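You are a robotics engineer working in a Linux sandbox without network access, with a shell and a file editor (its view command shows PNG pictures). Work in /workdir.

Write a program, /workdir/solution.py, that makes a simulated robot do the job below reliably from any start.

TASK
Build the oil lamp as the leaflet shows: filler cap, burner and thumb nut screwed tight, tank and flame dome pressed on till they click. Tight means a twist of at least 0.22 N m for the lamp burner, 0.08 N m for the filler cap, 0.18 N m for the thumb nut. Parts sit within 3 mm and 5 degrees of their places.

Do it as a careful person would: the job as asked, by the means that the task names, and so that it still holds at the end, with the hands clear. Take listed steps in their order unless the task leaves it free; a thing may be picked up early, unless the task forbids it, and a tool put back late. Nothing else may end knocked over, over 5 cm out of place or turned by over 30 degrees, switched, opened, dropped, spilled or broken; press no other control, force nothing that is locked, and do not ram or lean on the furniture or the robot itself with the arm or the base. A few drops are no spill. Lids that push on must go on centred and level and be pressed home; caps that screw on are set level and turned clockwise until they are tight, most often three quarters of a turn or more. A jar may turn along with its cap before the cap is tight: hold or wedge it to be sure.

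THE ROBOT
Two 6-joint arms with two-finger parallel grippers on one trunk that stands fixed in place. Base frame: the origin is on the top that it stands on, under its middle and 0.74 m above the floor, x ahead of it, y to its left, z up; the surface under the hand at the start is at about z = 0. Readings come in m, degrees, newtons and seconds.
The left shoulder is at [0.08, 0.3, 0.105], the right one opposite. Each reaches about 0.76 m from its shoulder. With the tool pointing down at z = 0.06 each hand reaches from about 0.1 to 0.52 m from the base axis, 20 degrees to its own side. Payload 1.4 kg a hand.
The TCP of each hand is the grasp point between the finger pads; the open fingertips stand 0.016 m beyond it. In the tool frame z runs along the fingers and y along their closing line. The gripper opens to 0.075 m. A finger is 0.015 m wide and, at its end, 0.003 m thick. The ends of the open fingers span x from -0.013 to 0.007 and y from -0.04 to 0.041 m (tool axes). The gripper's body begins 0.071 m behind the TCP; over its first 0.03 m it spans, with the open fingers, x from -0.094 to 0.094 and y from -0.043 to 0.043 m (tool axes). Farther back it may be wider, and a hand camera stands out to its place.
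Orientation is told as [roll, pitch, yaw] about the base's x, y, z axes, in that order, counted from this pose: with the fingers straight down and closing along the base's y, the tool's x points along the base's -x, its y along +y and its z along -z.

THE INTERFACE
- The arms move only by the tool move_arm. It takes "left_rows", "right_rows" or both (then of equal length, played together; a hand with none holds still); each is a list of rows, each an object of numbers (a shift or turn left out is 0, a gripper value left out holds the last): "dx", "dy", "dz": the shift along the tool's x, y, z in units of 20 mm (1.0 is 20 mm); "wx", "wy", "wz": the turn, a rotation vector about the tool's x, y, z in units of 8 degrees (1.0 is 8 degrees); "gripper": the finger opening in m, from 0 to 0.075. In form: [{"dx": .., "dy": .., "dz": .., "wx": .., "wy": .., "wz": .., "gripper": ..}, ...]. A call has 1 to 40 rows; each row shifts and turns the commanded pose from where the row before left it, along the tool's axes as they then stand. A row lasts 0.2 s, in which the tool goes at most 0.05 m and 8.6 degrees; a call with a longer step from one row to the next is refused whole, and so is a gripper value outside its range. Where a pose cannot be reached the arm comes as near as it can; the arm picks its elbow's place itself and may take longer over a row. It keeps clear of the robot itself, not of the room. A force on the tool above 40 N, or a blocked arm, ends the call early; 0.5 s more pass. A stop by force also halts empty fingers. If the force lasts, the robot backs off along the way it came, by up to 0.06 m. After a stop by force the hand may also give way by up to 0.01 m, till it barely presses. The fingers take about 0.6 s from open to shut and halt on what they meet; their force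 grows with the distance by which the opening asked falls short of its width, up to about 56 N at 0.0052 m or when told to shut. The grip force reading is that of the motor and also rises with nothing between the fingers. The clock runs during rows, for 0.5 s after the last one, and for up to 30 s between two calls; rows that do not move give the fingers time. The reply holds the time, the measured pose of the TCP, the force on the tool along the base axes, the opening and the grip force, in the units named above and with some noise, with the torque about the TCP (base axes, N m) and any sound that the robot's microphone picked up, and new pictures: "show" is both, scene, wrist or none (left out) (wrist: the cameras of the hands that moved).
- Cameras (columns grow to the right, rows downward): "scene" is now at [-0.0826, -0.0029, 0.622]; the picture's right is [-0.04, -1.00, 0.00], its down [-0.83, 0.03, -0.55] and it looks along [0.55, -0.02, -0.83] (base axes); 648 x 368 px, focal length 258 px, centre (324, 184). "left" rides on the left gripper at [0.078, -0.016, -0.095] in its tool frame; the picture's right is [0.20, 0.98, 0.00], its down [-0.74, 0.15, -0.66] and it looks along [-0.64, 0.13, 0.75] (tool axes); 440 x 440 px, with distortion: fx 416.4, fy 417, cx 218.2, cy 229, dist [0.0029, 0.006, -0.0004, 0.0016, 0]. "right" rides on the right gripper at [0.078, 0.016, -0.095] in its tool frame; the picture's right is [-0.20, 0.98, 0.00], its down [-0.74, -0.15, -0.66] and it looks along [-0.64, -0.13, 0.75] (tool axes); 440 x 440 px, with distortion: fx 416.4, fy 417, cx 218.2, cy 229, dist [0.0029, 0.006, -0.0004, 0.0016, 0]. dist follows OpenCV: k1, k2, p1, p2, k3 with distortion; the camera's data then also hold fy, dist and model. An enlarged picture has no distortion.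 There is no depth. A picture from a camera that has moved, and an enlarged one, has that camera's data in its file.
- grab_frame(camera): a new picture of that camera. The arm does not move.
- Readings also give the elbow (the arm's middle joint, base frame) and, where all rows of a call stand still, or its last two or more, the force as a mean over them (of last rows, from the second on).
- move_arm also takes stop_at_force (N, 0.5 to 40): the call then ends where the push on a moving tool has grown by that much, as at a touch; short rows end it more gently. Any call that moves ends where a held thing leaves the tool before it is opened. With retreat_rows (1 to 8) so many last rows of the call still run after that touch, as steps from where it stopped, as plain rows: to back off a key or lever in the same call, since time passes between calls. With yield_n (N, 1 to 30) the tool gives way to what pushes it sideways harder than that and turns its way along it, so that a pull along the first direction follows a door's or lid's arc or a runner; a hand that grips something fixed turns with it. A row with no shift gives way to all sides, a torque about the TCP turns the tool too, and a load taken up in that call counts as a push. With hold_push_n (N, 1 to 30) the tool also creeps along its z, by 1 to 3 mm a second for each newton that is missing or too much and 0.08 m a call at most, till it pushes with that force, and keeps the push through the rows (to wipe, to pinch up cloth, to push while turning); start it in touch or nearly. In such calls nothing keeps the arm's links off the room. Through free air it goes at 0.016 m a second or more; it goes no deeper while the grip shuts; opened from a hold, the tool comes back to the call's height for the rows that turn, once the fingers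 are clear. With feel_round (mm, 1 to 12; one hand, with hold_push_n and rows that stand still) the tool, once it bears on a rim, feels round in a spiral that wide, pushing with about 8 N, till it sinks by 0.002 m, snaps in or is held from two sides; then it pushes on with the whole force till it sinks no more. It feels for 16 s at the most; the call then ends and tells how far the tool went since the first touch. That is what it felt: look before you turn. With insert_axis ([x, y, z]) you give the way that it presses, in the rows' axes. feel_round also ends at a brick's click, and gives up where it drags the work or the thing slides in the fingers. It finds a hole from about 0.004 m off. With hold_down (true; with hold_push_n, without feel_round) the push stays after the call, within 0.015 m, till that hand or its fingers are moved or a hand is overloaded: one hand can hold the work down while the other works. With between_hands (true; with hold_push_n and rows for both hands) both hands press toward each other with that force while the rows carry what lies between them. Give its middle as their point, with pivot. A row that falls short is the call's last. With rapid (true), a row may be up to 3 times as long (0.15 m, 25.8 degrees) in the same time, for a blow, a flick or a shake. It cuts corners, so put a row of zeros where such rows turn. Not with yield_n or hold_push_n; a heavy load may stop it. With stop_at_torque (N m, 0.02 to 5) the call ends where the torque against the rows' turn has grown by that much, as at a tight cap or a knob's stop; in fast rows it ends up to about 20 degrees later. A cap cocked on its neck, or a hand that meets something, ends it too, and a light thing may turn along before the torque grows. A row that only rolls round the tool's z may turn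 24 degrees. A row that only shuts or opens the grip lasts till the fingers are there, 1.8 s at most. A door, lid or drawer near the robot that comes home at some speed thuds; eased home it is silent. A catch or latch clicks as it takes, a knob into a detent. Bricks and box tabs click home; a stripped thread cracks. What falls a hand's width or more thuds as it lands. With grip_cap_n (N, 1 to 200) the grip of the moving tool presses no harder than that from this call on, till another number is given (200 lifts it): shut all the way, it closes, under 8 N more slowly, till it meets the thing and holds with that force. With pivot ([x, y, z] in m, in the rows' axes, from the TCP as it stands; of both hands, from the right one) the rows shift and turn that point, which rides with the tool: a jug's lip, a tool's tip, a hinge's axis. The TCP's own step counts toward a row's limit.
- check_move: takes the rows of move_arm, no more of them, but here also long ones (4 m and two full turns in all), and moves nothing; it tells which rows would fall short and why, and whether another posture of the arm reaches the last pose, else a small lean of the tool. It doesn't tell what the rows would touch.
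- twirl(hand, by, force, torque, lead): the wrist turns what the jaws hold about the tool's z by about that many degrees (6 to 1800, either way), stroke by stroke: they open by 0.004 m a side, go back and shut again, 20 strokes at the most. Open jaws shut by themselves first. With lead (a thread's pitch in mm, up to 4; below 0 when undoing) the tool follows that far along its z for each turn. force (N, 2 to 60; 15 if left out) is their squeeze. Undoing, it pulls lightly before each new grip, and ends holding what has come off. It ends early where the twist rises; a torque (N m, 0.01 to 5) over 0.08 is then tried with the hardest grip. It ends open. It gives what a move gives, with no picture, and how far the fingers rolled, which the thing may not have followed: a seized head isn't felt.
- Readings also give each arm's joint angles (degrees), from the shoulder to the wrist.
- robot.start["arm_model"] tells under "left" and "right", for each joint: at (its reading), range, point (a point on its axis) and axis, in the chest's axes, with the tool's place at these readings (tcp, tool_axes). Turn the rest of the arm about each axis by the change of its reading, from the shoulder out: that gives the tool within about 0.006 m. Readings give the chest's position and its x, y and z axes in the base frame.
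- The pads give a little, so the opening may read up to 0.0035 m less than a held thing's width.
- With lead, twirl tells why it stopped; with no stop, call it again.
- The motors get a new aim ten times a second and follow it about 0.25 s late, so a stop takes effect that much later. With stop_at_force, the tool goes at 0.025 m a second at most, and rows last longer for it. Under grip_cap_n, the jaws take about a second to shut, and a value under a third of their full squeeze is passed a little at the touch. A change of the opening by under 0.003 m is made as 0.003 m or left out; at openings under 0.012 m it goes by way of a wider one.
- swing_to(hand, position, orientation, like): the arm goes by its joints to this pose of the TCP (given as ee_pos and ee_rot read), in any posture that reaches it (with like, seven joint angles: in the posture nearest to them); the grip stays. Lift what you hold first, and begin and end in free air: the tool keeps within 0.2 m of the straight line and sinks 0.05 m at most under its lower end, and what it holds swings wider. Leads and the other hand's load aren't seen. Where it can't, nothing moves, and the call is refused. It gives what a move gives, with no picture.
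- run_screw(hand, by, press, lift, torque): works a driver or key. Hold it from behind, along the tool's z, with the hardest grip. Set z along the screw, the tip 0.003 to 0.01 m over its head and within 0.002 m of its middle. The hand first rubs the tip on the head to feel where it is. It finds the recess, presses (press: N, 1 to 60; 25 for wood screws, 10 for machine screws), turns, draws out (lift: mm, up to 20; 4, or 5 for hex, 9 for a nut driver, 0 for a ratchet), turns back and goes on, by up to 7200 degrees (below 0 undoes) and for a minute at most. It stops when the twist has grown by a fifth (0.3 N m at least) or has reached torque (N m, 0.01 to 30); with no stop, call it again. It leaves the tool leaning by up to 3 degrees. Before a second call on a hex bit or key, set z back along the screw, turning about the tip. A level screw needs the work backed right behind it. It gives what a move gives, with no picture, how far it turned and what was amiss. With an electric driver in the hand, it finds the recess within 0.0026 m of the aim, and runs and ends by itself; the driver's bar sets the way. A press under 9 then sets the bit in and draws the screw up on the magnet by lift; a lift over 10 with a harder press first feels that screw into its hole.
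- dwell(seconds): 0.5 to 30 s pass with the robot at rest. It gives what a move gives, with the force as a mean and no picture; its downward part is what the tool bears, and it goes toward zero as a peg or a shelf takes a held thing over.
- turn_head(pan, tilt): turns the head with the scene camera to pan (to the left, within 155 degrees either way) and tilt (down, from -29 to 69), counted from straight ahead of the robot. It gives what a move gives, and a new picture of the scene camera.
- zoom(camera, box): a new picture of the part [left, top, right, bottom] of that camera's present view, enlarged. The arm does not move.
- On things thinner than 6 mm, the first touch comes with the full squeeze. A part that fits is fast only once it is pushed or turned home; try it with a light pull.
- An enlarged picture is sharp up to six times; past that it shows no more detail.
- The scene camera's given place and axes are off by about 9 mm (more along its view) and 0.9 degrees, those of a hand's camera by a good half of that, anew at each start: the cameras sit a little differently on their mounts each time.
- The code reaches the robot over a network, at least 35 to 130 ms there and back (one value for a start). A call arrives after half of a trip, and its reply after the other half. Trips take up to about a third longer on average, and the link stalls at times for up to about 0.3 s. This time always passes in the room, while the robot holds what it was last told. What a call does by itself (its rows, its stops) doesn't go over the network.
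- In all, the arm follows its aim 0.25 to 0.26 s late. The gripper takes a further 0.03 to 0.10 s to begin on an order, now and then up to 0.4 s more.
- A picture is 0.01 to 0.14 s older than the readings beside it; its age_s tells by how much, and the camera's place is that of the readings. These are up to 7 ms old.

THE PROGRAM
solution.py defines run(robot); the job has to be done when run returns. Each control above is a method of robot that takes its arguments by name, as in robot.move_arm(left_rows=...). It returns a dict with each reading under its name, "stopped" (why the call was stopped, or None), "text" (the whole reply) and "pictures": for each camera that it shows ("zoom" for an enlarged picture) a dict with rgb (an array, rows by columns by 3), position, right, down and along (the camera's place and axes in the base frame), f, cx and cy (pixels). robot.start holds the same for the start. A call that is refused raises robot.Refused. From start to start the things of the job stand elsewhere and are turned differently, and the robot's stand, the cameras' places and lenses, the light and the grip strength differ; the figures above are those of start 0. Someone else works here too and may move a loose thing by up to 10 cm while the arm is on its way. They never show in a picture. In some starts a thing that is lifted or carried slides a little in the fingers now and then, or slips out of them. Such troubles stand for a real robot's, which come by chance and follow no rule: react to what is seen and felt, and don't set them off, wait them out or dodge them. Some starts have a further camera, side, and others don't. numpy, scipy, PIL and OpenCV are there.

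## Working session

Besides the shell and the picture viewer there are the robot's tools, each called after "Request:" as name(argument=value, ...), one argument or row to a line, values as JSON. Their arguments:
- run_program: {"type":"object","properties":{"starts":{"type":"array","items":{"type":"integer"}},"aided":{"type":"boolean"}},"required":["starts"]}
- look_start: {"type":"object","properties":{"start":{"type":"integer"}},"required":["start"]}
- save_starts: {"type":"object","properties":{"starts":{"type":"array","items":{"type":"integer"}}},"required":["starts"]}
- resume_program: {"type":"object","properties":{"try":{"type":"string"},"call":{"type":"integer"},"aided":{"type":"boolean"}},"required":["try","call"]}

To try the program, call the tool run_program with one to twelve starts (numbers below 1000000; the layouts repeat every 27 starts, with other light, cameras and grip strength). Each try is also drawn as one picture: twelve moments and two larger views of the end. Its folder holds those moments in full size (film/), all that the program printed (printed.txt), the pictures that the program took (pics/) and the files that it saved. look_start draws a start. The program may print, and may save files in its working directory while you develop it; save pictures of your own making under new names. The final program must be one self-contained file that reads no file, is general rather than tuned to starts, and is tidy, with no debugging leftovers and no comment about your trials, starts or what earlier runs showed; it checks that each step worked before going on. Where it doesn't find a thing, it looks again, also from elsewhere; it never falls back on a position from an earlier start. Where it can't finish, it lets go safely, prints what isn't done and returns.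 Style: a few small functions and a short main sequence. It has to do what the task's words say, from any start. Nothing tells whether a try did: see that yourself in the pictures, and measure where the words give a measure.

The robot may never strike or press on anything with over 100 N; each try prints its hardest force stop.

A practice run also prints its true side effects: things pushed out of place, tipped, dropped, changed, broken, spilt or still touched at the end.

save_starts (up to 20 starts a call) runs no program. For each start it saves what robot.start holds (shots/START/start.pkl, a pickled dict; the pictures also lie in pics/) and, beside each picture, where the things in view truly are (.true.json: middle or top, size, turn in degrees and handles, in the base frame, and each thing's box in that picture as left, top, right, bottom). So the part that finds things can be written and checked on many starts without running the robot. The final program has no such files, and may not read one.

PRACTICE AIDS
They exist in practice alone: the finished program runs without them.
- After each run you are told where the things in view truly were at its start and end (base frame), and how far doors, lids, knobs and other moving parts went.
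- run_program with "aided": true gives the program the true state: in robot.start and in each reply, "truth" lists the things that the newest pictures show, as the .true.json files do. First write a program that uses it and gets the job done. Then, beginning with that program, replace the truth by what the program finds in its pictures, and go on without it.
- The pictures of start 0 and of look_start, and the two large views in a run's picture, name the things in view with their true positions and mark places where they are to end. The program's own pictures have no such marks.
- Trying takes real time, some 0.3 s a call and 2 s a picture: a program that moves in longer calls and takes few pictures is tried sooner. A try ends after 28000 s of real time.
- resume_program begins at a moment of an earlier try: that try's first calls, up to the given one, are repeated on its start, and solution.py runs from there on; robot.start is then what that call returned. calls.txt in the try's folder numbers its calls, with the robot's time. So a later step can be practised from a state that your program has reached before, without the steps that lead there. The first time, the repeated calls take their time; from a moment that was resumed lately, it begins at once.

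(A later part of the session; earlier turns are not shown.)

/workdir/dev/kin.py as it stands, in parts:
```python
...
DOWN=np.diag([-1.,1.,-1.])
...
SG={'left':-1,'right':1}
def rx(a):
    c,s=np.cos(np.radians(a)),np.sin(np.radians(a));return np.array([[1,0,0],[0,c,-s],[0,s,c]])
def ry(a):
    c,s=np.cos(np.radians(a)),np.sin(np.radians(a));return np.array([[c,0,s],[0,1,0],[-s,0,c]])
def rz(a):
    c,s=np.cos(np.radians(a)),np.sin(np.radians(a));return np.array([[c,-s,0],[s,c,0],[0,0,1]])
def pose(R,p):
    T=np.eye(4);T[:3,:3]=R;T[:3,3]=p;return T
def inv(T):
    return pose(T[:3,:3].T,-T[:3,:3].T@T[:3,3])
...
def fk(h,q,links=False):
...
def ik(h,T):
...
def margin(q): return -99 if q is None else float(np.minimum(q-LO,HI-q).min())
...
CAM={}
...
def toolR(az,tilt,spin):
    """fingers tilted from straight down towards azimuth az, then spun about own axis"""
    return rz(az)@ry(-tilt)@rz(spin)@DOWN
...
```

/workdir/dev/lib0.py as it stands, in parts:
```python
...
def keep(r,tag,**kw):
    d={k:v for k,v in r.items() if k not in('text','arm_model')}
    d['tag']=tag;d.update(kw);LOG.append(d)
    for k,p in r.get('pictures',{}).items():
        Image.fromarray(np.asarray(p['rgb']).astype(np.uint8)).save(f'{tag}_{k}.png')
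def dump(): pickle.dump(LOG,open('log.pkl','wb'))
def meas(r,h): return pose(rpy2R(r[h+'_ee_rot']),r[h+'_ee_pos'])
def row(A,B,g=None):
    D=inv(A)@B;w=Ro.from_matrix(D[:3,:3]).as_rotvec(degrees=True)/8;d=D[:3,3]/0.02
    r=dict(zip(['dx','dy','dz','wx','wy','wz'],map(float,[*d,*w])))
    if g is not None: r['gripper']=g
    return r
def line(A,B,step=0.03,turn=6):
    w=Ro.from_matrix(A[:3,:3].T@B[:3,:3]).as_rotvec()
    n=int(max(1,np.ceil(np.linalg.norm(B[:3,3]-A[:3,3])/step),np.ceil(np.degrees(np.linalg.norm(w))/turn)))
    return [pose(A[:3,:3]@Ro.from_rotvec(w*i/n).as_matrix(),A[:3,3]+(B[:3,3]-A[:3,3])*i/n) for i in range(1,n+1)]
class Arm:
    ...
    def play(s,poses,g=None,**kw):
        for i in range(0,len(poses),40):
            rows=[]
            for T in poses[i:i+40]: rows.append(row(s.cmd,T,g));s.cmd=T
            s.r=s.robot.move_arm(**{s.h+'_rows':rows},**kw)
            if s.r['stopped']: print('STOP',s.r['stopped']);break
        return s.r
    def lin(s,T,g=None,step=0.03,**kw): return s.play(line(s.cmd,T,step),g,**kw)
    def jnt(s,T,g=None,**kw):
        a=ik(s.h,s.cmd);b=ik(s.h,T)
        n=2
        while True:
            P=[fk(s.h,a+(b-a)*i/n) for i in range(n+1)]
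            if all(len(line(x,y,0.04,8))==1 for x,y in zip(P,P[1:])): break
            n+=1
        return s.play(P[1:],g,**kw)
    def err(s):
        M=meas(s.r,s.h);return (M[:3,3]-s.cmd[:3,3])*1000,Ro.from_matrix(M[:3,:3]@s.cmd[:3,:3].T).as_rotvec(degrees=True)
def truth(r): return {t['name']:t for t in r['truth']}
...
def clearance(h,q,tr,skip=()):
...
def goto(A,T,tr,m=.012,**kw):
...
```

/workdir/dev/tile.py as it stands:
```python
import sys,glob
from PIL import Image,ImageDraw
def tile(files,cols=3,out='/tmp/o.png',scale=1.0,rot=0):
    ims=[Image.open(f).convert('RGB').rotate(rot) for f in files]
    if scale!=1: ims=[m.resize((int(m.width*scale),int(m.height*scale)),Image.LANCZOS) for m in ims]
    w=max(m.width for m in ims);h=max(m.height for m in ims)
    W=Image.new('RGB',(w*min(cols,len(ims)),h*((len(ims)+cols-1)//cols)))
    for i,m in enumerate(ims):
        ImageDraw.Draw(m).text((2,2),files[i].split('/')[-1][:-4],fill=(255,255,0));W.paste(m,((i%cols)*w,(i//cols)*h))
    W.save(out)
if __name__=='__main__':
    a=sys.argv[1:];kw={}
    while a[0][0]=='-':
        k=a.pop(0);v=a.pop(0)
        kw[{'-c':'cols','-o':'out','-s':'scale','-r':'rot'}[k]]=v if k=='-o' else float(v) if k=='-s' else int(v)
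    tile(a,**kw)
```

```bash
cd /workdir/dev; cat > cal3.py <<'EOF'
from kin import *
import pickle,cv2,sys
from scipy.optimize import least_squares
D=pickle.load(open('cal.pkl','rb'))
def axes(h,q):
    s=SG[h];T,sh,el,wr,w=fk(h,q,True);B=rz(s*q[0]);P=B@ry(q[1]+q[2]+q[3]-180)
    return T,np.array([[.06,-.3*s,0],sh,el,wr,w,w]),np.array([[0,0,s],B[:,1],B[:,1],B[:,1],-s*P[:,0],s*T[:3,2]])
def grav(h,q):
    T,P,A=axes(h,q);z=T[:3,2]
    M=[(1,1.24,(P[1]+P[2])/2),(2,.85,(P[2]+P[3])/2),(3,.46,P[3]*.4+P[4]*.6),(4,.35,P[4]+.003*z),(5,.37,P[4]+.07*z),(5,.14,P[4]+.12*z+.015*T[:3,0])]
    return np.array([sum(A[j]@np.cross(p-P[j],[0,0,-9.81*m]) for k,m,p in M if k>=j) for j in range(6)])
def se3(v): return pose(Ro.from_rotvec(v[:3],degrees=True).as_matrix(),v[3:]*1e-3)
if __name__=='__main__':
  for run,res in D.items():
    for h in SG:
        R=[r for r in res if r['hand']==h and len(r['x'])>60]
        for r in R:
            r['qp']=ik(h,r['read']);r['g']=grav(h,r['qp']);r['e']=ik(h,r['cmd'])-r['qp']
            r['Xs']=r['X'][::max(1,len(r['X'])//40)];r['xs']=r['x'][::max(1,len(r['X'])//40)]
        n=len(R)
        def f(v):
            W=se3(v[:6]);M=CAM[h]@se3(v[6:12]);dq=v[12:].reshape(n,6);o=[v[:6]/[.3,.3,.5,2,2,2],v[6:12]/[.5,.5,.5,4,4,4]]
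            for r,d in zip(R,dq):
                T=inv(fk(h,r['qp']+d)@M)@W;X=r['Xs']@T[:3,:3].T+T[:3,3];o.append(((X[:,:2]/X[:,2:]-r['xs'])*416/.4).ravel())
            A=np.array([np.c_[np.ones(n),[r['g'][j] for r in R]] for j in range(6)])
            for j in range(6):
                c=np.linalg.lstsq(A[j],dq[:,j],rcond=1e-6)[0];o.append((dq[:,j]-A[j]@c)/[.3,.2,.2,.3,.5,.5][j])
            return np.concatenate(o)
        s=least_squares(f,np.zeros(12+6*n),max_nfev=8);v=s.x;dq=v[12:].reshape(n,6)
        print(run,h,n,'W',v[:6].round(2),'mount',v[6:12].round(2),'rms',np.sqrt(np.mean(s.fun**2)).round(2))
        for j in range(6):
            A=np.c_[np.ones(n),[r['g'][j] for r in R],[np.clip(r['e'][j]/[.1,.1,.1,.3,.3,.3][j],-1,1) for r in R]]
            c=np.linalg.lstsq(A,dq[:,j],rcond=1e-6)[0];print('   j',j,'mean %.2f sd %.2f'%(dq[:,j].mean(),dq[:,j].std()),'fit',c.round(2),'res %.2f'%(dq[:,j]-A@c).std(),'| e mean %.2f sd %.2f'%(np.mean([r['e'][j] for r in R]),np.std([r['e'][j] for r in R])))
        for r,d in zip(R,dq): r['dq']=d
  pickle.dump(D,open('cal3.pkl','wb'))
EOF
time python3 cal3.py
```

```text
004_start0 left 30 W [-0.01  0.43  0.77 -2.98 -3.07  2.75] mount [ 0.18 -0.27 -0.14 -2.13 -7.77  6.05] rms 0.53
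   j 0 mean -0.45 sd 0.21 fit [-0.34  0.   -0.13] res 0.21 | e mean 0.17 sd 0.12
   j 1 mean 0.78 sd 0.25 fit [ 1.02 -0.03 -0.09] res 0.23 | e mean -0.14 sd 0.31
   j 2 mean -0.20 sd 0.25 fit [-3.4   0.64 -0.09] res 0.12 | e mean 0.22 sd 0.48
   j 3 mean 1.87 sd 0.54 fit [ 1.5   0.39 -0.4 ] res 0.37 | e mean -0.22 sd 1.08
   j 4 mean 0.55 sd 0.95 fit [ 0.62  1.48 -0.61] res 0.56 | e mean 0.07 sd 1.30
   j 5 mean 1.89 sd 0.88 fit [ 2.28 44.81 -0.63] res 0.53 | e mean 0.01 sd 1.09
004_start0 right 47 W [ 0.16  0.33 -0.41 -0.3  -4.83  3.84] mount [ 0.42 -0.08 -0.01 -1.33 -3.31  2.5 ] rms 0.54
   j 0 mean -0.58 sd 0.24 fit [-0.53  0.   -0.06] res 0.23 | e mean 0.22 sd 0.17
   j 1 mean 0.02 sd 0.19 fit [-0.13  0.03 -0.07] res 0.18 | e mean -0.02 sd 0.33
   j 2 mean -0.30 sd 0.15 fit [-0.38  0.02 -0.03] res 0.15 | e mean 0.16 sd 0.40
   j 3 mean 1.41 sd 0.69 fit [ 0.99  0.79 -0.39] res 0.39 | e mean -0.07 sd 1.24
   j 4 mean 0.23 sd 0.88 fit [ 0.34  0.95 -0.61] res 0.55 | e mean 0.23 sd 1.22
   j 5 mean -2.43 sd 0.93 fit [-2.46 21.35 -0.72] res 0.53 | e mean 0.10 sd 1.13
004_start7 left 27 W [-0.24  0.46  0.84 -3.69 -5.55  3.47] mount [-0.27 -0.36 -0.26 -1.53 -2.26  9.91] rms 0.48
   j 0 mean -0.48 sd 0.17 fit [-0.33  0.   -0.17] res 0.16 | e mean 0.15 sd 0.09
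   j 1 mean 1.22 sd 0.11 fit [ 1.12  0.01 -0.03] res 0.11 | e mean -0.28 sd 0.39
   j 2 mean -0.85 sd 0.20 fit [-3.7   0.57 -0.01] res 0.11 | e mean 0.37 sd 0.53
   j 3 mean 2.37 sd 0.36 fit [ 1.85  0.55 -0.22] res 0.26 | e mean -0.32 sd 1.11
   j 4 mean 0.00 sd 0.34 fit [ 0.11  0.02 -0.28] res 0.24 | e mean 0.54 sd 0.76
   j 5 mean -1.74 sd 0.57 fit [-1.55 18.95 -0.33] res 0.37 | e mean 0.53 sd 0.90
004_start7 right 45 W [ 0.25  0.01 -1.03 -2.64 -2.46  4.48] mount [-0.16 -0.19 -0.12 -1.19 -2.41 -0.94] rms 0.45
   j 0 mean -1.66 sd 0.18 fit [-1.6   0.   -0.09] res 0.18 | e mean 0.13 sd 0.11
   j 1 mean 0.17 sd 0.14 fit [ 0.18  0.   -0.06] res 0.13 | e mean 0.15 sd 0.26
   j 2 mean -0.13 sd 0.13 fit [-1.1   0.2  -0.02] res 0.12 | e mean -0.01 sd 0.43
   j 3 mean 2.69 sd 0.43 fit [ 2.5   0.19 -0.2 ] res 0.37 | e mean -0.41 sd 1.36
   j 4 mean -0.88 sd 0.47 fit [-0.91 -0.16 -0.35] res 0.34 | e mean -0.16 sd 1.11
   j 5 mean -2.96 sd 0.59 fit [-3.04  3.97 -0.42] res 0.41 | e mean -0.02 sd 1.14
004_start4 left 29 W [-0.36  0.27 -1.52  4.17 -2.39  2.58] mount [ 0.11 -0.32 -0.3   0.92 -0.15 -7.84] rms 0.51
   j 0 mean 1.71 sd 0.23 fit [1.73 0.   0.04] res 0.23 | e mean -0.08 sd 0.10
   j 1 mean 0.78 sd 0.17 fit [ 0.94 -0.02 -0.05] res 0.16 | e mean -0.06 sd 0.43
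   j 2 mean -1.09 sd 0.17 fit [-2.23  0.23 -0.02] res 0.16 | e mean 0.14 sd 0.69
   j 3 mean -1.89 sd 0.65 fit [-2.71  1.11 -0.39] res 0.36 | e mean -0.35 sd 1.28
   j 4 mean 0.22 sd 0.73 fit [ 0.13  0.4  -0.55] res 0.46 | e mean -0.23 sd 1.01
   j 5 mean 2.45 sd 0.99 fit [ 2.94 37.78 -0.68] res 0.62 | e mean 0.06 sd 1.15
004_start4 right 48 W [-0.04  0.44 -0.82 -3.86  6.79  4.72] mount [-0.03  0.12 -0.06  3.64  1.83 -4.64] rms 0.53
   j 0 mean -0.50 sd 0.27 fit [-0.53  0.   -0.06] res 0.26 | e mean -0.12 sd 0.15
   j 1 mean 0.49 sd 0.19 fit [0.17 0.05 0.  ] res 0.17 | e mean -0.00 sd 0.32
   j 2 mean -0.72 sd 0.21 fit [-2.09  0.29  0.  ] res 0.18 | e mean 0.06 sd 0.45
   j 3 mean 2.60 sd 0.66 fit [ 2.07  0.78 -0.42] res 0.34 | e mean -0.22 sd 1.21
   j 4 mean 0.11 sd 0.72 fit [ 0.09  0.59 -0.53] res 0.45 | e mean 0.05 sd 0.99
   j 5 mean 2.50 sd 1.13 fit [ 2.51 33.08 -0.7 ] res 0.62 | e mean 0.06 sd 1.21
real	0m47.202s
user	0m51.123s
sys	0m0.398s
```

```bash
cd /workdir/dev; cat >> lib0.py <<'EOF'
OFF0={'left':np.array([-.45,.78,-.2,1.87,.55,1.89]),'right':np.array([-.58,.02,-.3,1.41,.23,-2.43])}
MNT0={'left':[0.18,-0.27,-0.14,-2.13,-7.77,6.05],'right':[0.42,-0.08,-0.01,-1.33,-3.31,2.5]}
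def se3(v):
    v=np.array(v,float);return pose(Ro.from_rotvec(v[:3],degrees=True).as_matrix(),v[3:]*1e-3)
def closeup(robot,arms,tr,tag,target,azs,el,dist,size,cal=False,m=.01):
    for az in azs:
      for A in arms:
        h=A.h;d=-np.array([np.cos(np.radians(el))*np.cos(np.radians(az)),np.cos(np.radians(el))*np.sin(np.radians(az)),np.sin(np.radians(el))])
        x=np.cross(d,[0,0,1.]);x/=np.linalg.norm(x);c=[]
        for roll in range(0,360,10):
          for up in (0,10):
            T=pose(np.array([x,np.cross(d,x),d]).T@rz(roll)@rx(-up),np.array(target)-dist*d)@inv(CAM[h]);q=ik(h,T)
            if margin(q)>3 and clearance(h,q,tr)>m+.003: c.append((min(margin(q),25)-up*0,-abs(roll-180),T))
        c.sort(key=lambda a:(-a[0],-a[1]))
        for _,_,T in c[:3]:
            r=goto(A,T,tr,m=m)
            if r is None: continue
            q=ik(h,meas(r,h));C=fk(h,q+OFF0[h])@CAM[h]@se3(MNT0[h]) if cal else fk(h,q)@CAM[h]
            X=(np.array(target)-C[:3,3])@C[:3,:3];uv=X[:2]/X[2]*416+[218,229];w=min(219,size/X[2]*416/2);uv=np.clip(uv,w,440-w)
            keep(robot.zoom(camera=h,box=[int(v) for v in(*(uv-w),*(uv+w))]),tag,hand=h,q=q,C=C);print(tag,h,az);return
    print('none',tag)
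def rise(L,R):
    for A,y in((L,0.3),(R,-0.3)):
        T=A.cmd.copy();T[2,3]+=.02;A.lin(T)
        A.jnt(pose(toolR(0,15,0),[0.36,y,0.19]))
        A.jnt(pose(toolR(30*np.sign(y),50,0),[0.33,y*1.5,0.28]))
EOF
cd /workdir; cat > solution.py <<'EOF'
import sys,time; sys.path.insert(0,'/workdir/dev')
from lib0 import *
def run(robot):
    L=Arm(robot,'left');R=Arm(robot,'right');tr=truth(robot.start)
    keep(robot.start,'start');rise(L,R);hl,hr=L.cmd,R.cmd
    P=lambda n:np.array(tr[n]['centre'])
    rad=lambda n,y:np.degrees(np.arctan2(y-P(n)[1],.06-P(n)[0]))
    sw=[0,20,-20,40,-40,60,-60,80,-80,100,-100,120,-120,150,-150,180]
    if abs(P('lamp stand')[1]+.005)<.002:
        for n,t,s in[('flame dome','dome',.06),('filler cap','cap',.045),('lamp burner','burner',.07),('thumb nut','nut',.045),('glass chimney','glass',.2),('chimney collar','collar',.08)]:
            for el in(22,45,80):
                closeup(robot,[R],tr,f'{t}{el}',P(n),rad(n,-.3)+np.array(sw),el,.2 if t!='glass' else .27,s,True)
        S=P('lamp stand')*[1,1,0];Rs=rz(tr['lamp stand']['yaw'])
        for i,(az,el) in enumerate([(260,30),(215,35),(260,80),(290,45)]):
            closeup(robot,[R],tr,f'stand{i}',S+[0,0,.01],az+np.array(sw[:5]),el,.28,.24,True)
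        closeup(robot,[R],tr,'post0',S+Rs@[0,.06,.17],260+np.array(sw[:5]),5,.2,.12,True)
        closeup(robot,[R],tr,'post1',S+Rs@[0,.06,.2],230+np.array(sw[:5]),35,.17,.06,True)
        goto(R,hr,tr)
        for i,(az,el) in enumerate([(96,22),(140,35),(180,80),(170,25)]):
            closeup(robot,[L],tr,f'tank{i}',P('oil tank'),az+np.array(sw[:5]),el,.22,.16,True)
        for n,t,s in[('cork washer','washer',.08),('lamp wick','wick',.14),('tin reflector','refl',.15)]:
            for el in(22,45,80):
                closeup(robot,[L],tr,f'{t}{el}',P(n),rad(n,.3)+np.array(sw),el,.22,s,True)
        for az in(90,0,270): closeup(robot,[L],tr,f'refl_{az}',P('tin reflector'),az+np.array(sw[:5]),50,.22,.15,True)
        goto(L,hl,tr)
        R.jnt(pose(toolR(50,70,0),[.3,-.1,.36]))
        for i,(az,el) in enumerate([(140,0),(110,20),(90,0)]):
            closeup(robot,[L],{},f'grip{i}',R.cmd[:3,3]-.04*R.cmd[:3,2],[az],el,.28,.26,True)
    else:
        for el,azs in((25,range(0,360,45)),(50,range(0,360,60)),(85,[180])):
            for az in azs: closeup(robot,[L],tr,f'refl{el}_{az}',P('tin reflector'),[az],el,.22,.17)
    dump()
EOF
```

```text
(no output)
```

Request:
run_program(
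  starts=[0,13],
  aided=true,
)

```text
start 0: the program ran to its end; ended at 181 s after 103 calls; force stops 0; side effects: none; picture: runs/005_start0/film.png
truly, at the start (base frame, m): lamp stand middle [0.389, -0.005, 0.106], turned -11.0 degrees; cork washer middle [0.405, 0.225, 0.02], turned -90.0 degrees; lamp wick middle [0.405, 0.295, 0.06], turned -90.0 degrees; chimney collar middle [0.193, 0.055, 0.01], turned -116.0 degrees; glass chimney middle [0.216, -0.06, 0.08], turned 164.0 degrees; tin reflector middle [0.374, 0.407, 0.023], turned 147.0 degrees; oil tank middle [0.27, 0.184, 0.033], turned 6.0 degrees; lamp burner middle [0.249, -0.242, 0.022], turned -96.0 degrees; flame dome middle [0.455, -0.312, 0.02], turned -34.0 degrees; filler cap middle [0.434, -0.158, 0.008], turned 110.0 degrees; thumb nut middle [0.094, -0.18, 0.007], turned -178.0 degrees; leaflet middle [0.609, -0.151, 0.133], turned -90.0 degrees
truly, at the end (base frame, m): lamp stand middle [0.389, -0.005, 0.106], turned -11.0 degrees; cork washer middle [0.405, 0.225, 0.02], turned -90.0 degrees; lamp wick middle [0.405, 0.295, 0.06], turned -90.0 degrees; chimney collar middle [0.193, 0.057, 0.01], turned -117.0 degrees; glass chimney middle [0.164, -0.066, 0.033], turned 136.0 degrees; tin reflector middle [0.374, 0.407, 0.023], turned 147.0 degrees; oil tank middle [0.27, 0.187, 0.033], turned 5.0 degrees; lamp burner middle [0.249, -0.242, 0.022], turned -96.0 degrees; flame dome middle [0.455, -0.312, 0.02], turned -34.0 degrees; filler cap middle [0.434, -0.158, 0.008], turned 110.0 degrees; thumb nut middle [0.094, -0.18, 0.007], turned -178.0 degrees; leaflet middle [0.651, -0.15, 0.133], turned -82.0 degrees
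dome22 right 178.25990392035337
dome45 right 178.25990392035337
dome80 right 178.25990392035337
cap22 right -159.2092747255853
cap45 right -159.2092747255853
cap80 right -159.2092747255853
burner22 right -162.9398859576474
burner45 right -162.9398859576474
burner80 right -162.9398859576474
nut22 right -125.81919394750015
nut45 right -105.81919394750015
nut80 right -105.81919394750015
glass22 right -123.02386755579664
glass45 right -123.02386755579664
glass80 right -123.02386755579664
none collar22
collar45 right -110.53835587790621
collar80 right -150.5383558779062
stand0 right 260
stand1 right 215
stand2 right 260
stand3 right 290
post0 right 260
post1 right 230
tank0 left 96
tank1 left 140
tank2 left 180
tank3 left 170
none washer22
washer45 left 167.7352262721076
washer80 left 167.7352262721076
wick22 left 179.169684513742
wick45 left 179.169684513742
wick80 left 179.169684513742
refl22 left -161.18272085903013
refl45 left -161.18272085903013
refl80 left -261.18272085903016
refl_90 left 90
none refl_0
refl_270 left 230
none grip0
grip1 left 110
grip2 left 90

start 13: the program ran to its end; ended at 39 s after 34 calls; force stops 0; side effects: none; picture: runs/005_start13/film.png
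truly, at the start (base frame, m): lamp stand middle [0.394, -0.045, 0.106], turned -120.0 degrees; cork washer middle [0.405, 0.125, 0.02], turned -90.0 degrees; lamp wick middle [0.405, 0.195, 0.06], turned -90.0 degrees; chimney collar middle [0.278, -0.23, 0.01], turned 132.0 degrees; glass chimney middle [0.374, -0.38, 0.08], turned -128.0 degrees; tin reflector middle [0.245, 0.267, 0.016], turned -39.0 degrees; oil tank middle [0.152, 0.044, 0.033], turned 130.0 degrees; lamp burner middle [0.481, -0.327, 0.022], turned -48.0 degrees; flame dome middle [0.392, -0.229, 0.02], turned -85.0 degrees; filler cap middle [0.474, -0.23, 0.008], turned 14.0 degrees; thumb nut middle [0.204, -0.059, 0.007], turned -167.0 degrees; leaflet middle [0.658, -0.222, 0.133], turned -94.0 degrees
truly, at the end (base frame, m): lamp stand middle [0.394, -0.045, 0.106], turned -120.0 degrees; cork washer middle [0.405, 0.125, 0.02], turned -90.0 degrees; lamp wick middle [0.405, 0.195, 0.06], turned -90.0 degrees; chimney collar middle [0.278, -0.23, 0.01], turned 132.0 degrees; glass chimney middle [0.374, -0.38, 0.08], turned -128.0 degrees; tin reflector middle [0.245, 0.267, 0.016], turned -39.0 degrees; oil tank middle [0.152, 0.044, 0.033], turned 130.0 degrees; lamp burner middle [0.481, -0.327, 0.022], turned -48.0 degrees; flame dome middle [0.392, -0.229, 0.02], turned -85.0 degrees; filler cap middle [0.474, -0.23, 0.008], turned 14.0 degrees; thumb nut middle [0.204, -0.059, 0.007], turned -167.0 degrees; leaflet middle [0.658, -0.222, 0.133], turned -94.0 degrees
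none refl25_0
none refl25_45
refl25_90 left 90
refl25_135 left 135
refl25_180 left 180
refl25_225 left 225
refl25_270 left 270
none refl25_315
refl50_0 left 0
refl50_60 left 60
refl50_120 left 120
refl50_180 left 180
refl50_240 left 240
refl50_300 left 300
refl85_180 left 180
```

```bash
cd /workdir/runs/005_start0; python3 ../../dev/tile.py -c 5 -s 0.8 -r 180 {dome,cap,burner,nut,glass}22_zoom.png {dome,cap,burner,nut,glass}45_zoom.png {dome,cap,burner,nut,glass}80_zoom.png;  python3 ../../dev/tile.py -c 5 -s 0.8 -r 180 -o /tmp/o2.png stand?_zoom.png post?_zoom.png tank?_zoom.png collar*_zoom.png washer*_zoom.png wick22_zoom.png
```

```text
(no output)
```

View /tmp/o.png

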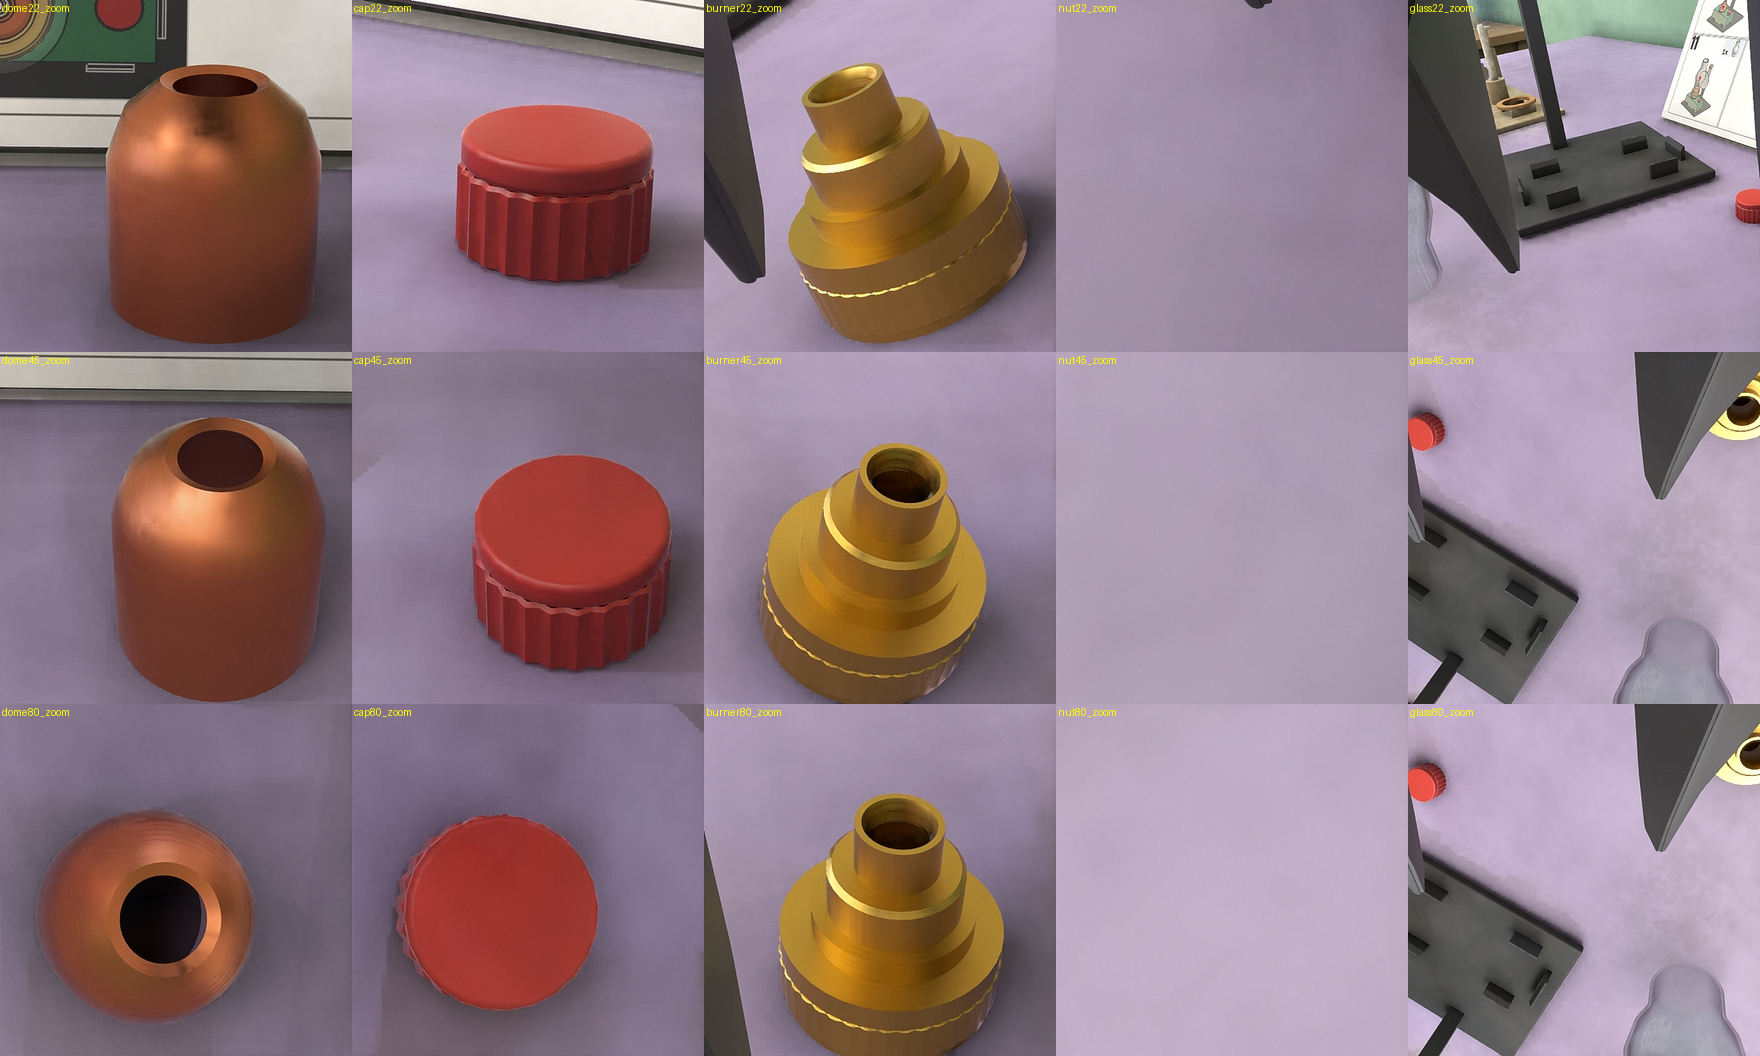

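View /tmp/o2.png

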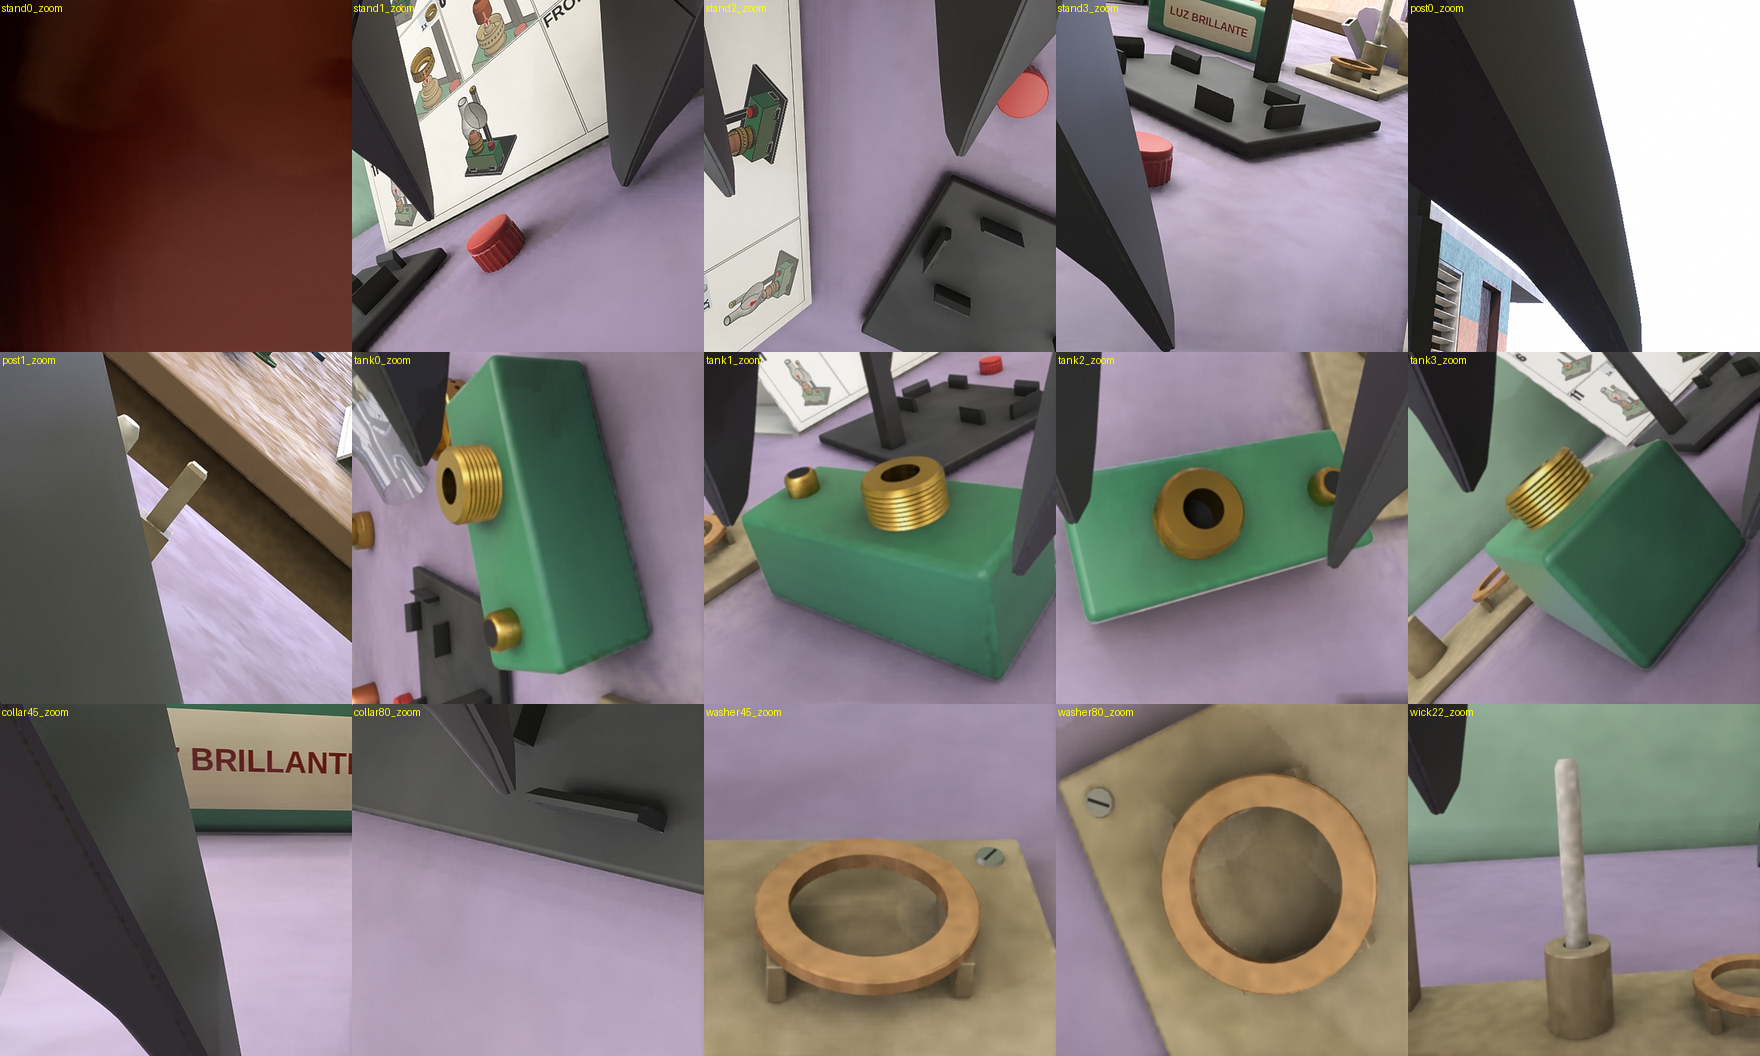

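```bash
cd /workdir/runs/005_start0; sed -n 18,40p calls.txt; python3 - <<'EOF'
import pickle,sys
sys.path.insert(0,'/workdir/dev')
from lib0 import *
for d in pickle.load(open('log.pkl','rb'))[7:]:
    t={a['name']:a for a in d['truth']}
    h=d['hand'];print(d['tag'],d['time'],d['q'].round(),d[h+'_ee_pos'],[ (t[n]['centre']) for n in('glass chimney','leaflet') if n in t])
EOF
cat pics/020_zoom.json; ls pics | head -3
```

```text
18 24.8 s zoom
19 29.1 s move_arm
20 29.2 s zoom
21 31.4 s move_arm
22 31.5 s zoom
23 33.1 s move_arm
24 33.2 s zoom
25 34.4 s move_arm
26 35.2 s move_arm
27 35.3 s zoom
28 37.8 s move_arm
29 37.9 s zoom
30 40.1 s move_arm
31 40.2 s zoom
32 43.7 s move_arm
33 43.8 s zoom
34 48.6 s move_arm
35 48.7 s zoom
36 49.8 s move_arm
37 49.9 s zoom
38 53.5 s move_arm
39 56.4 s move_arm
40 56.5 s zoom
000_left.json
000_left.png
000_right.jsonTraceback (most recent call last):
  File "<stdin>", line 6, in <module>
KeyError: 'time'
cat: pics/020_zoom.json: No such file or directory
```

```bash
cd /workdir/runs/005_start0; python3 - <<'EOF'
import pickle,sys
sys.path.insert(0,'/workdir/dev')
from lib0 import *
L=pickle.load(open('log.pkl','rb'));print(L[1].keys())
for d in L[7:]:
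    t={a['name']:a for a in d.get('truth',[])}
    h=d['hand'];T,sh,el,wr,w=fk(h,d['q'],True);print(d['tag'],d['q'].round(),T[:3,3],[ (t[n]['centre']) for n in('glass chimney','leaflet') if n in t])
EOF
cd ../005_start13; python3 ../../dev/tile.py -c 5 -s 0.8 -r 180 refl*_zoom.png ../005_start0/refl{22,45,80}_zoom.png
```

```text
dict_keys(['stopped', '3.61 times; it has an f, cx and cy of its own', 'truth', 'pictures', 'tag', 'hand', 'q', 'C'])
burner22 [-22. -29. 141.  62.  63. -48.] [ 0.2048 -0.3087  0.0596] [[0.216, -0.06, 0.08], [0.609, -0.151, 0.133]]
burner45 [ 30. -20. 134.  64. 102. -25.] [ 0.2131 -0.2728  0.0725] [[0.216, -0.06, 0.08], [0.609, -0.151, 0.133]]
burner80 [ 21. -16. 133.  64.  98. -11.] [ 0.206  -0.2792  0.0618] [[0.216, -0.06, 0.08], [0.609, -0.151, 0.133]]
nut22 [ 21. -16. 133.  64.  98. -11.] [ 0.2057 -0.2788  0.062 ] [[0.216, -0.06, 0.08], [0.609, -0.151, 0.133]]
nut45 [  2.  13. 113.  79.  84. -31.] [ 0.2373 -0.2987  0.0625] [[0.216, -0.06, 0.08], [0.609, -0.151, 0.133]]
nut80 [ -5.  29. 105.  87.  83.  -1.] [ 0.2382 -0.2962  0.0585] [[0.216, -0.06, 0.08], [0.609, -0.151, 0.133]]
glass22 [  4. -13. 118.  65.  69. -57.] [ 0.2861 -0.2608  0.1127] [[0.216, -0.06, 0.08], [0.609, -0.151, 0.133]]
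glass45 [-20.  23. 111.  87.  31.  12.] [ 0.307  -0.2315  0.1367] [[0.216, -0.06, 0.08], [0.609, -0.151, 0.133]]
glass80 [-18.  23. 109.  87.  31.  17.] [ 0.3154 -0.2251  0.1398] [[0.216, -0.06, 0.08], [0.609, -0.151, 0.133]]
collar45 [ 40.  -4. 134.  21.  76. -40.] [ 0.296  -0.0839  0.0314] [[0.15, -0.04, 0.033], [0.609, -0.151, 0.133]]
collar80 [28. 35. 83. 68. 62. 10.] [ 0.3286 -0.0618  0.0495] [[0.164, -0.066, 0.033], [0.609, -0.151, 0.133]]
stand0 [ -1.  32.  94.  48.  44. -83.] [ 0.473  -0.2196  0.0154] [[0.164, -0.066, 0.033], [0.611, -0.15, 0.133]]
stand1 [ -1.  17. 115.  24.  46. -15.] [ 0.426  -0.2015  0.0367] [[0.164, -0.066, 0.033], [0.611, -0.15, 0.133]]
stand2 [-4. 56. 59. 80. 22. 49.] [ 0.5019 -0.1675  0.1061] [[0.164, -0.066, 0.033], [0.648, -0.151, 0.133]]
stand3 [   4.   36.   79.   56.   65. -116.] [ 0.5369 -0.231   0.0345] [[0.164, -0.066, 0.033], [0.651, -0.15, 0.133]]
post0 [  2.  25.  90.  41.  32. -71.] [ 0.5053 -0.1663  0.112 ] [[0.164, -0.066, 0.033], [0.651, -0.15, 0.133]]
post1 [ 30.   2. 107.  20.  95. -69.] [ 0.4819 -0.1222  0.1898] [[0.164, -0.066, 0.033], [0.651, -0.15, 0.133]]
tank0 [-55.  -7. 159.  62.  30. 100.] [0.2508 0.2832 0.0757] [[0.164, -0.066, 0.033]]
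tank1 [ 40. -38. 139.  57.  99. -24.] [0.2127 0.2289 0.0942] [[0.164, -0.066, 0.033]]
tank2 [  2. -24. 136.  56.  62.  66.] [0.2412 0.179  0.1069] [[0.164, -0.066, 0.033]]
tank3 [ 85.  -8. 138.  62. 139.  38.] [0.1795 0.1775 0.0617] [[0.164, -0.066, 0.033]]
washer45 [ 14.  -4. 114.  49.  89.  -4.] [0.3507 0.2282 0.1012] [[0.164, -0.066, 0.033]]
washer80 [ 43.  13. 113.  57. 138. -76.] [0.3793 0.2126 0.1127] [[0.164, -0.066, 0.033]]
wick22 [ 10. -34. 140.  30.  97. -10.] [0.3204 0.2842 0.1135] [[0.164, -0.066, 0.033]]
wick45 [-14.  -9. 113.  54.  67.   6.] [0.3414 0.2966 0.1377] [[0.164, -0.066, 0.033]]
wick80 [-23.   1. 114.  55.  45.  68.] [0.3783 0.2762 0.1555] [[0.164, -0.066, 0.033]]
refl22 [-13. -26. 145.  29.  91.  -8.] [0.2925 0.3625 0.0513] [[0.164, -0.066, 0.033]]
refl45 [  2.  -9. 122.  49. 111. -19.] [0.3212 0.3627 0.1009] [[0.164, -0.066, 0.033]]
refl80 [-47.   3. 124.  44.  40.  91.] [0.3715 0.4071 0.1231] [[0.164, -0.066, 0.033]]
refl_90 [-54.  27. 109.  65.  24.  88.] [0.3832 0.4536 0.1099] [[0.164, -0.066, 0.033]]
refl_270 [-37. -31. 149.  24.  64.  68.] [0.3223 0.3571 0.101 ] [[0.164, -0.066, 0.033]]
grip1 [ 36. -10.  86.  48.  30.  59.] [ 0.1966 -0.0029  0.3933] [[0.164, -0.066, 0.033], [0.651, -0.15, 0.133]]
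grip2 [ 64. -22.  90.  49.  82. -55.] [0.2148 0.0056 0.3651] [[0.164, -0.066, 0.033], [0.651, -0.15, 0.133]]
```

View /tmp/o.png

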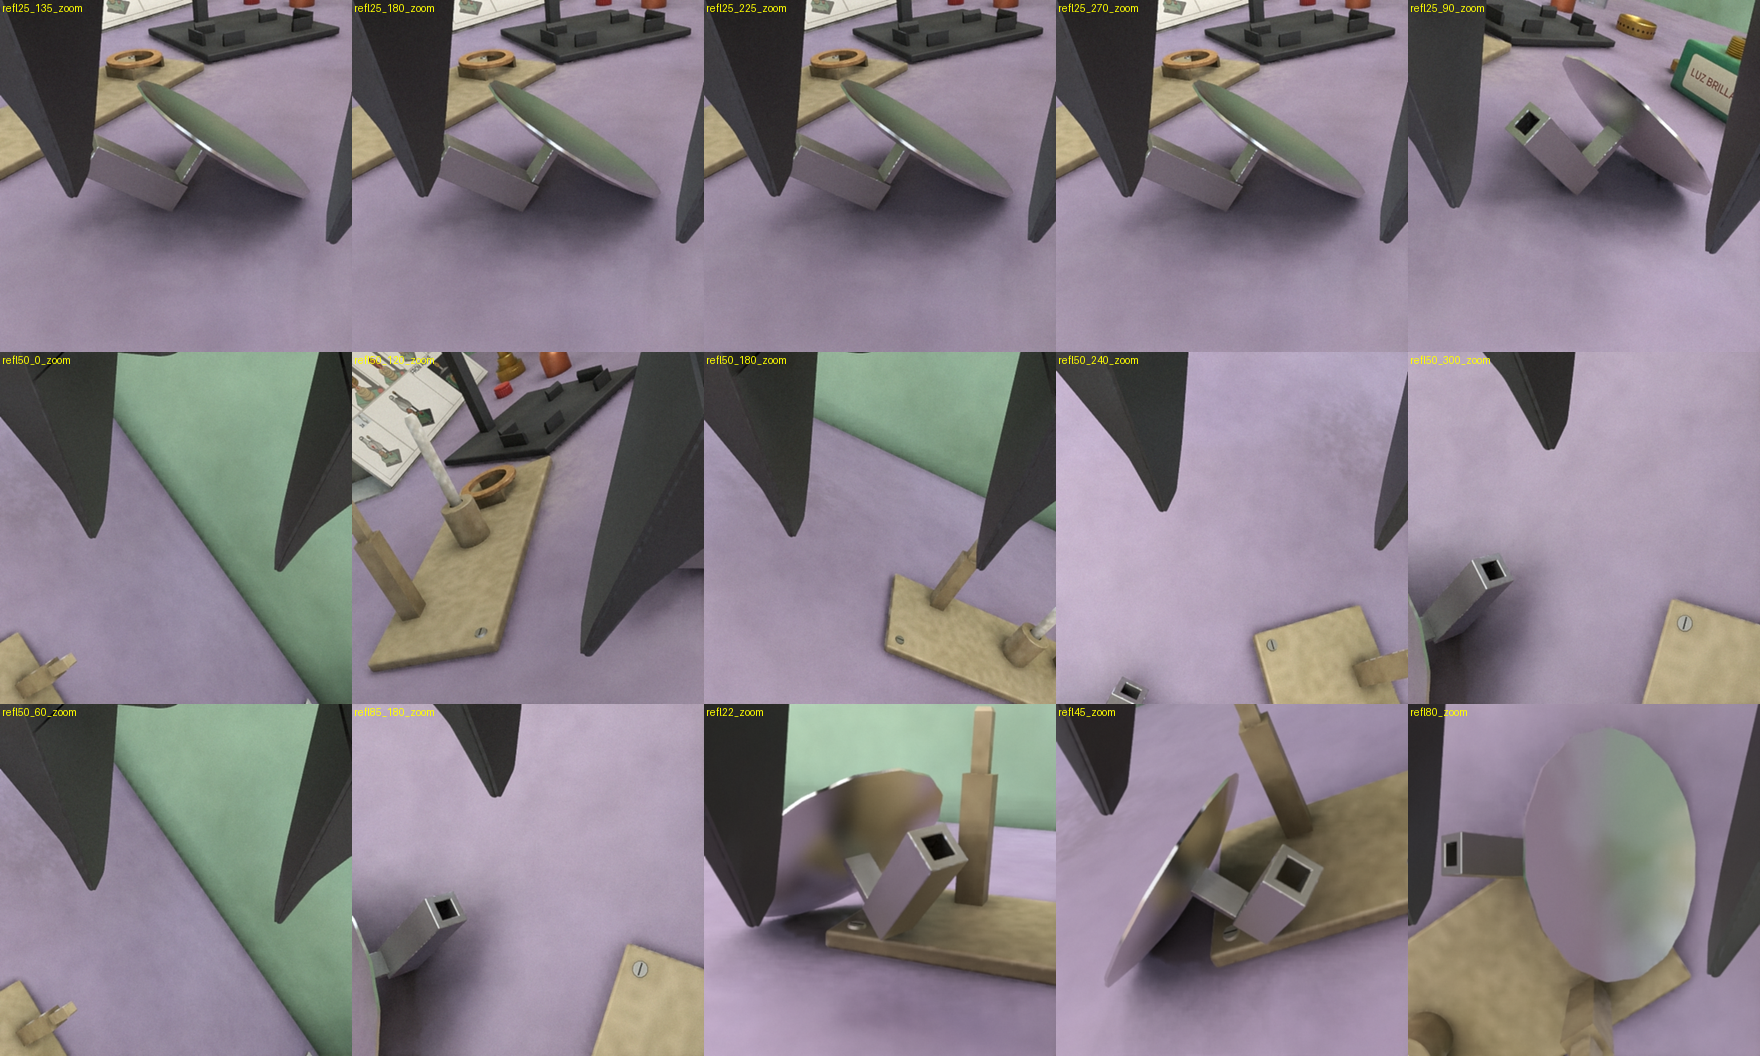

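```bash
cd /workdir; cat > solution.py <<'EOF'
import sys,time; sys.path.insert(0,'/workdir/dev')
from lib0 import *
import builtins
F=open('out.txt','w')
def P(*a): builtins.print(*a,file=F,flush=True)
def extra(r,h='right'):
    return ' | '.join(l for l in r['text'].split('\n') if not any(k in l for k in('left_' if h=='right' else 'right_','chest','head pan','elbow','truth')))
def run(robot):
    L=Arm(robot,'left');R=Arm(robot,'right');tr=truth(robot.start)
    rise(L,R)
    goto(R,fk('right',[30,-20,134,64,102,-25]),tr)
    T=pose(toolR(20,0,0),[.17,-.27,.07]);A=R.cmd;rows=[]
    for B in line(A,T,.01): rows.append(row(A,B));A=B
    r=robot.check_move(right_rows=rows);P('CHECK',r['text'],list(r))
    r=R.lin(T,step=.01);P('SHORT',extra(r),r['stopped'],R.err())
    r=robot.move_arm(right_rows=[{'dz':0}]);P('STILL',extra(r))
    R.cmd=meas(r,'right');T=pose(toolR(0,0,0),[.34,-.35,.05]);r=R.lin(T);P('BACK',R.err())
    r=robot.check_move(right_rows=[{'dz':1}]);P('CHECK',r['text'])
    r=robot.swing_to(hand='right',position=[.34,-.35,.05],orientation=[0,0,0]);P('SWING',extra(r),R.err())
    r=R.play([T],g=0);P('SHUT',extra(r))
    r=robot.move_arm(right_rows=[{'dz':.25}]*10,stop_at_force=4);P('TOUCH',extra(r),r['stopped'])
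    r=robot.move_arm(right_rows=[{'dz':0}]*3);P('STILL',extra(r))
    r=robot.move_arm(right_rows=[{'dz':-1}]);P('UP20',extra(r))
    r=robot.move_arm(right_rows=[{'dz':.75}]);P('DOWN15',extra(r))
    r=robot.move_arm(right_rows=[{'dz':0}]*10,hold_push_n=10);P('PUSH',extra(r))
    r=robot.move_arm(right_rows=[{'dz':0}]*3);P('STILL',extra(r))
    r=robot.move_arm(right_rows=[{'dz':-1}]);P('UP20',extra(r))
    r=robot.move_arm(right_rows=[{'dz':1}]);P('DN20',extra(r))
    for i in range(8):
        r=robot.move_arm(right_rows=[{'dz':.25}]+[{'dz':0}]*2);P('5mm',r['right_ee_pos'],r['right_ee_rot'],r['right_wrist_force'],r['right_torque'],r['stopped'])
    r=robot.move_arm(right_rows=[{'dz':-1}]*4);P('UP80',extra(r))
    r=robot.swing_to(hand='right',position=[.34,-.35,.1],orientation=[0,0,0])
    for g in(.075,.06,.04,.02,.0):
        r=robot.move_arm(right_rows=[{'gripper':g}],show='wrist');P(g,extra(r));keep(r,f'fing{int(g*1000)}')
    r=robot.twirl(hand='right',by=200,force=15,lead=2);P('TWIRL',extra(r))
    # self-collision map
    rng=np.random.default_rng(0);out=[]
    r=robot.swing_to(hand='right',position=[.34,-.3,.1],orientation=[0,0,0]);A=pose(DOWN,[.34,-.3,.1])
    while len(out)<150:
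        az=rng.uniform(-20,100);rr=rng.uniform(.08,.25);p=[.06+rr*np.cos(np.radians(az)),-.3+rr*np.sin(np.radians(az)),rng.uniform(.01,.2)]
        T=pose(toolR(az+rng.uniform(-60,60),max(0,rng.uniform(-20,50)),0)@rz(rng.uniform(-110,110)),p);q=ik('right',T)
        if margin(q)<2: continue
        qa=ik('right',A);rows=[];B0=A
        for t in np.linspace(0,1,13)[1:]: B=fk('right',qa+(q-qa)*t);rows.append(row(B0,B));B0=B
        out.append((qa,q,robot.check_move(right_rows=rows)['text']))
    pickle.dump(out,open('self.pkl','wb'))
    for o in out[:12]: P(o[1].round(),o[2])
    dump()
EOF
```

```text
(no output)
```

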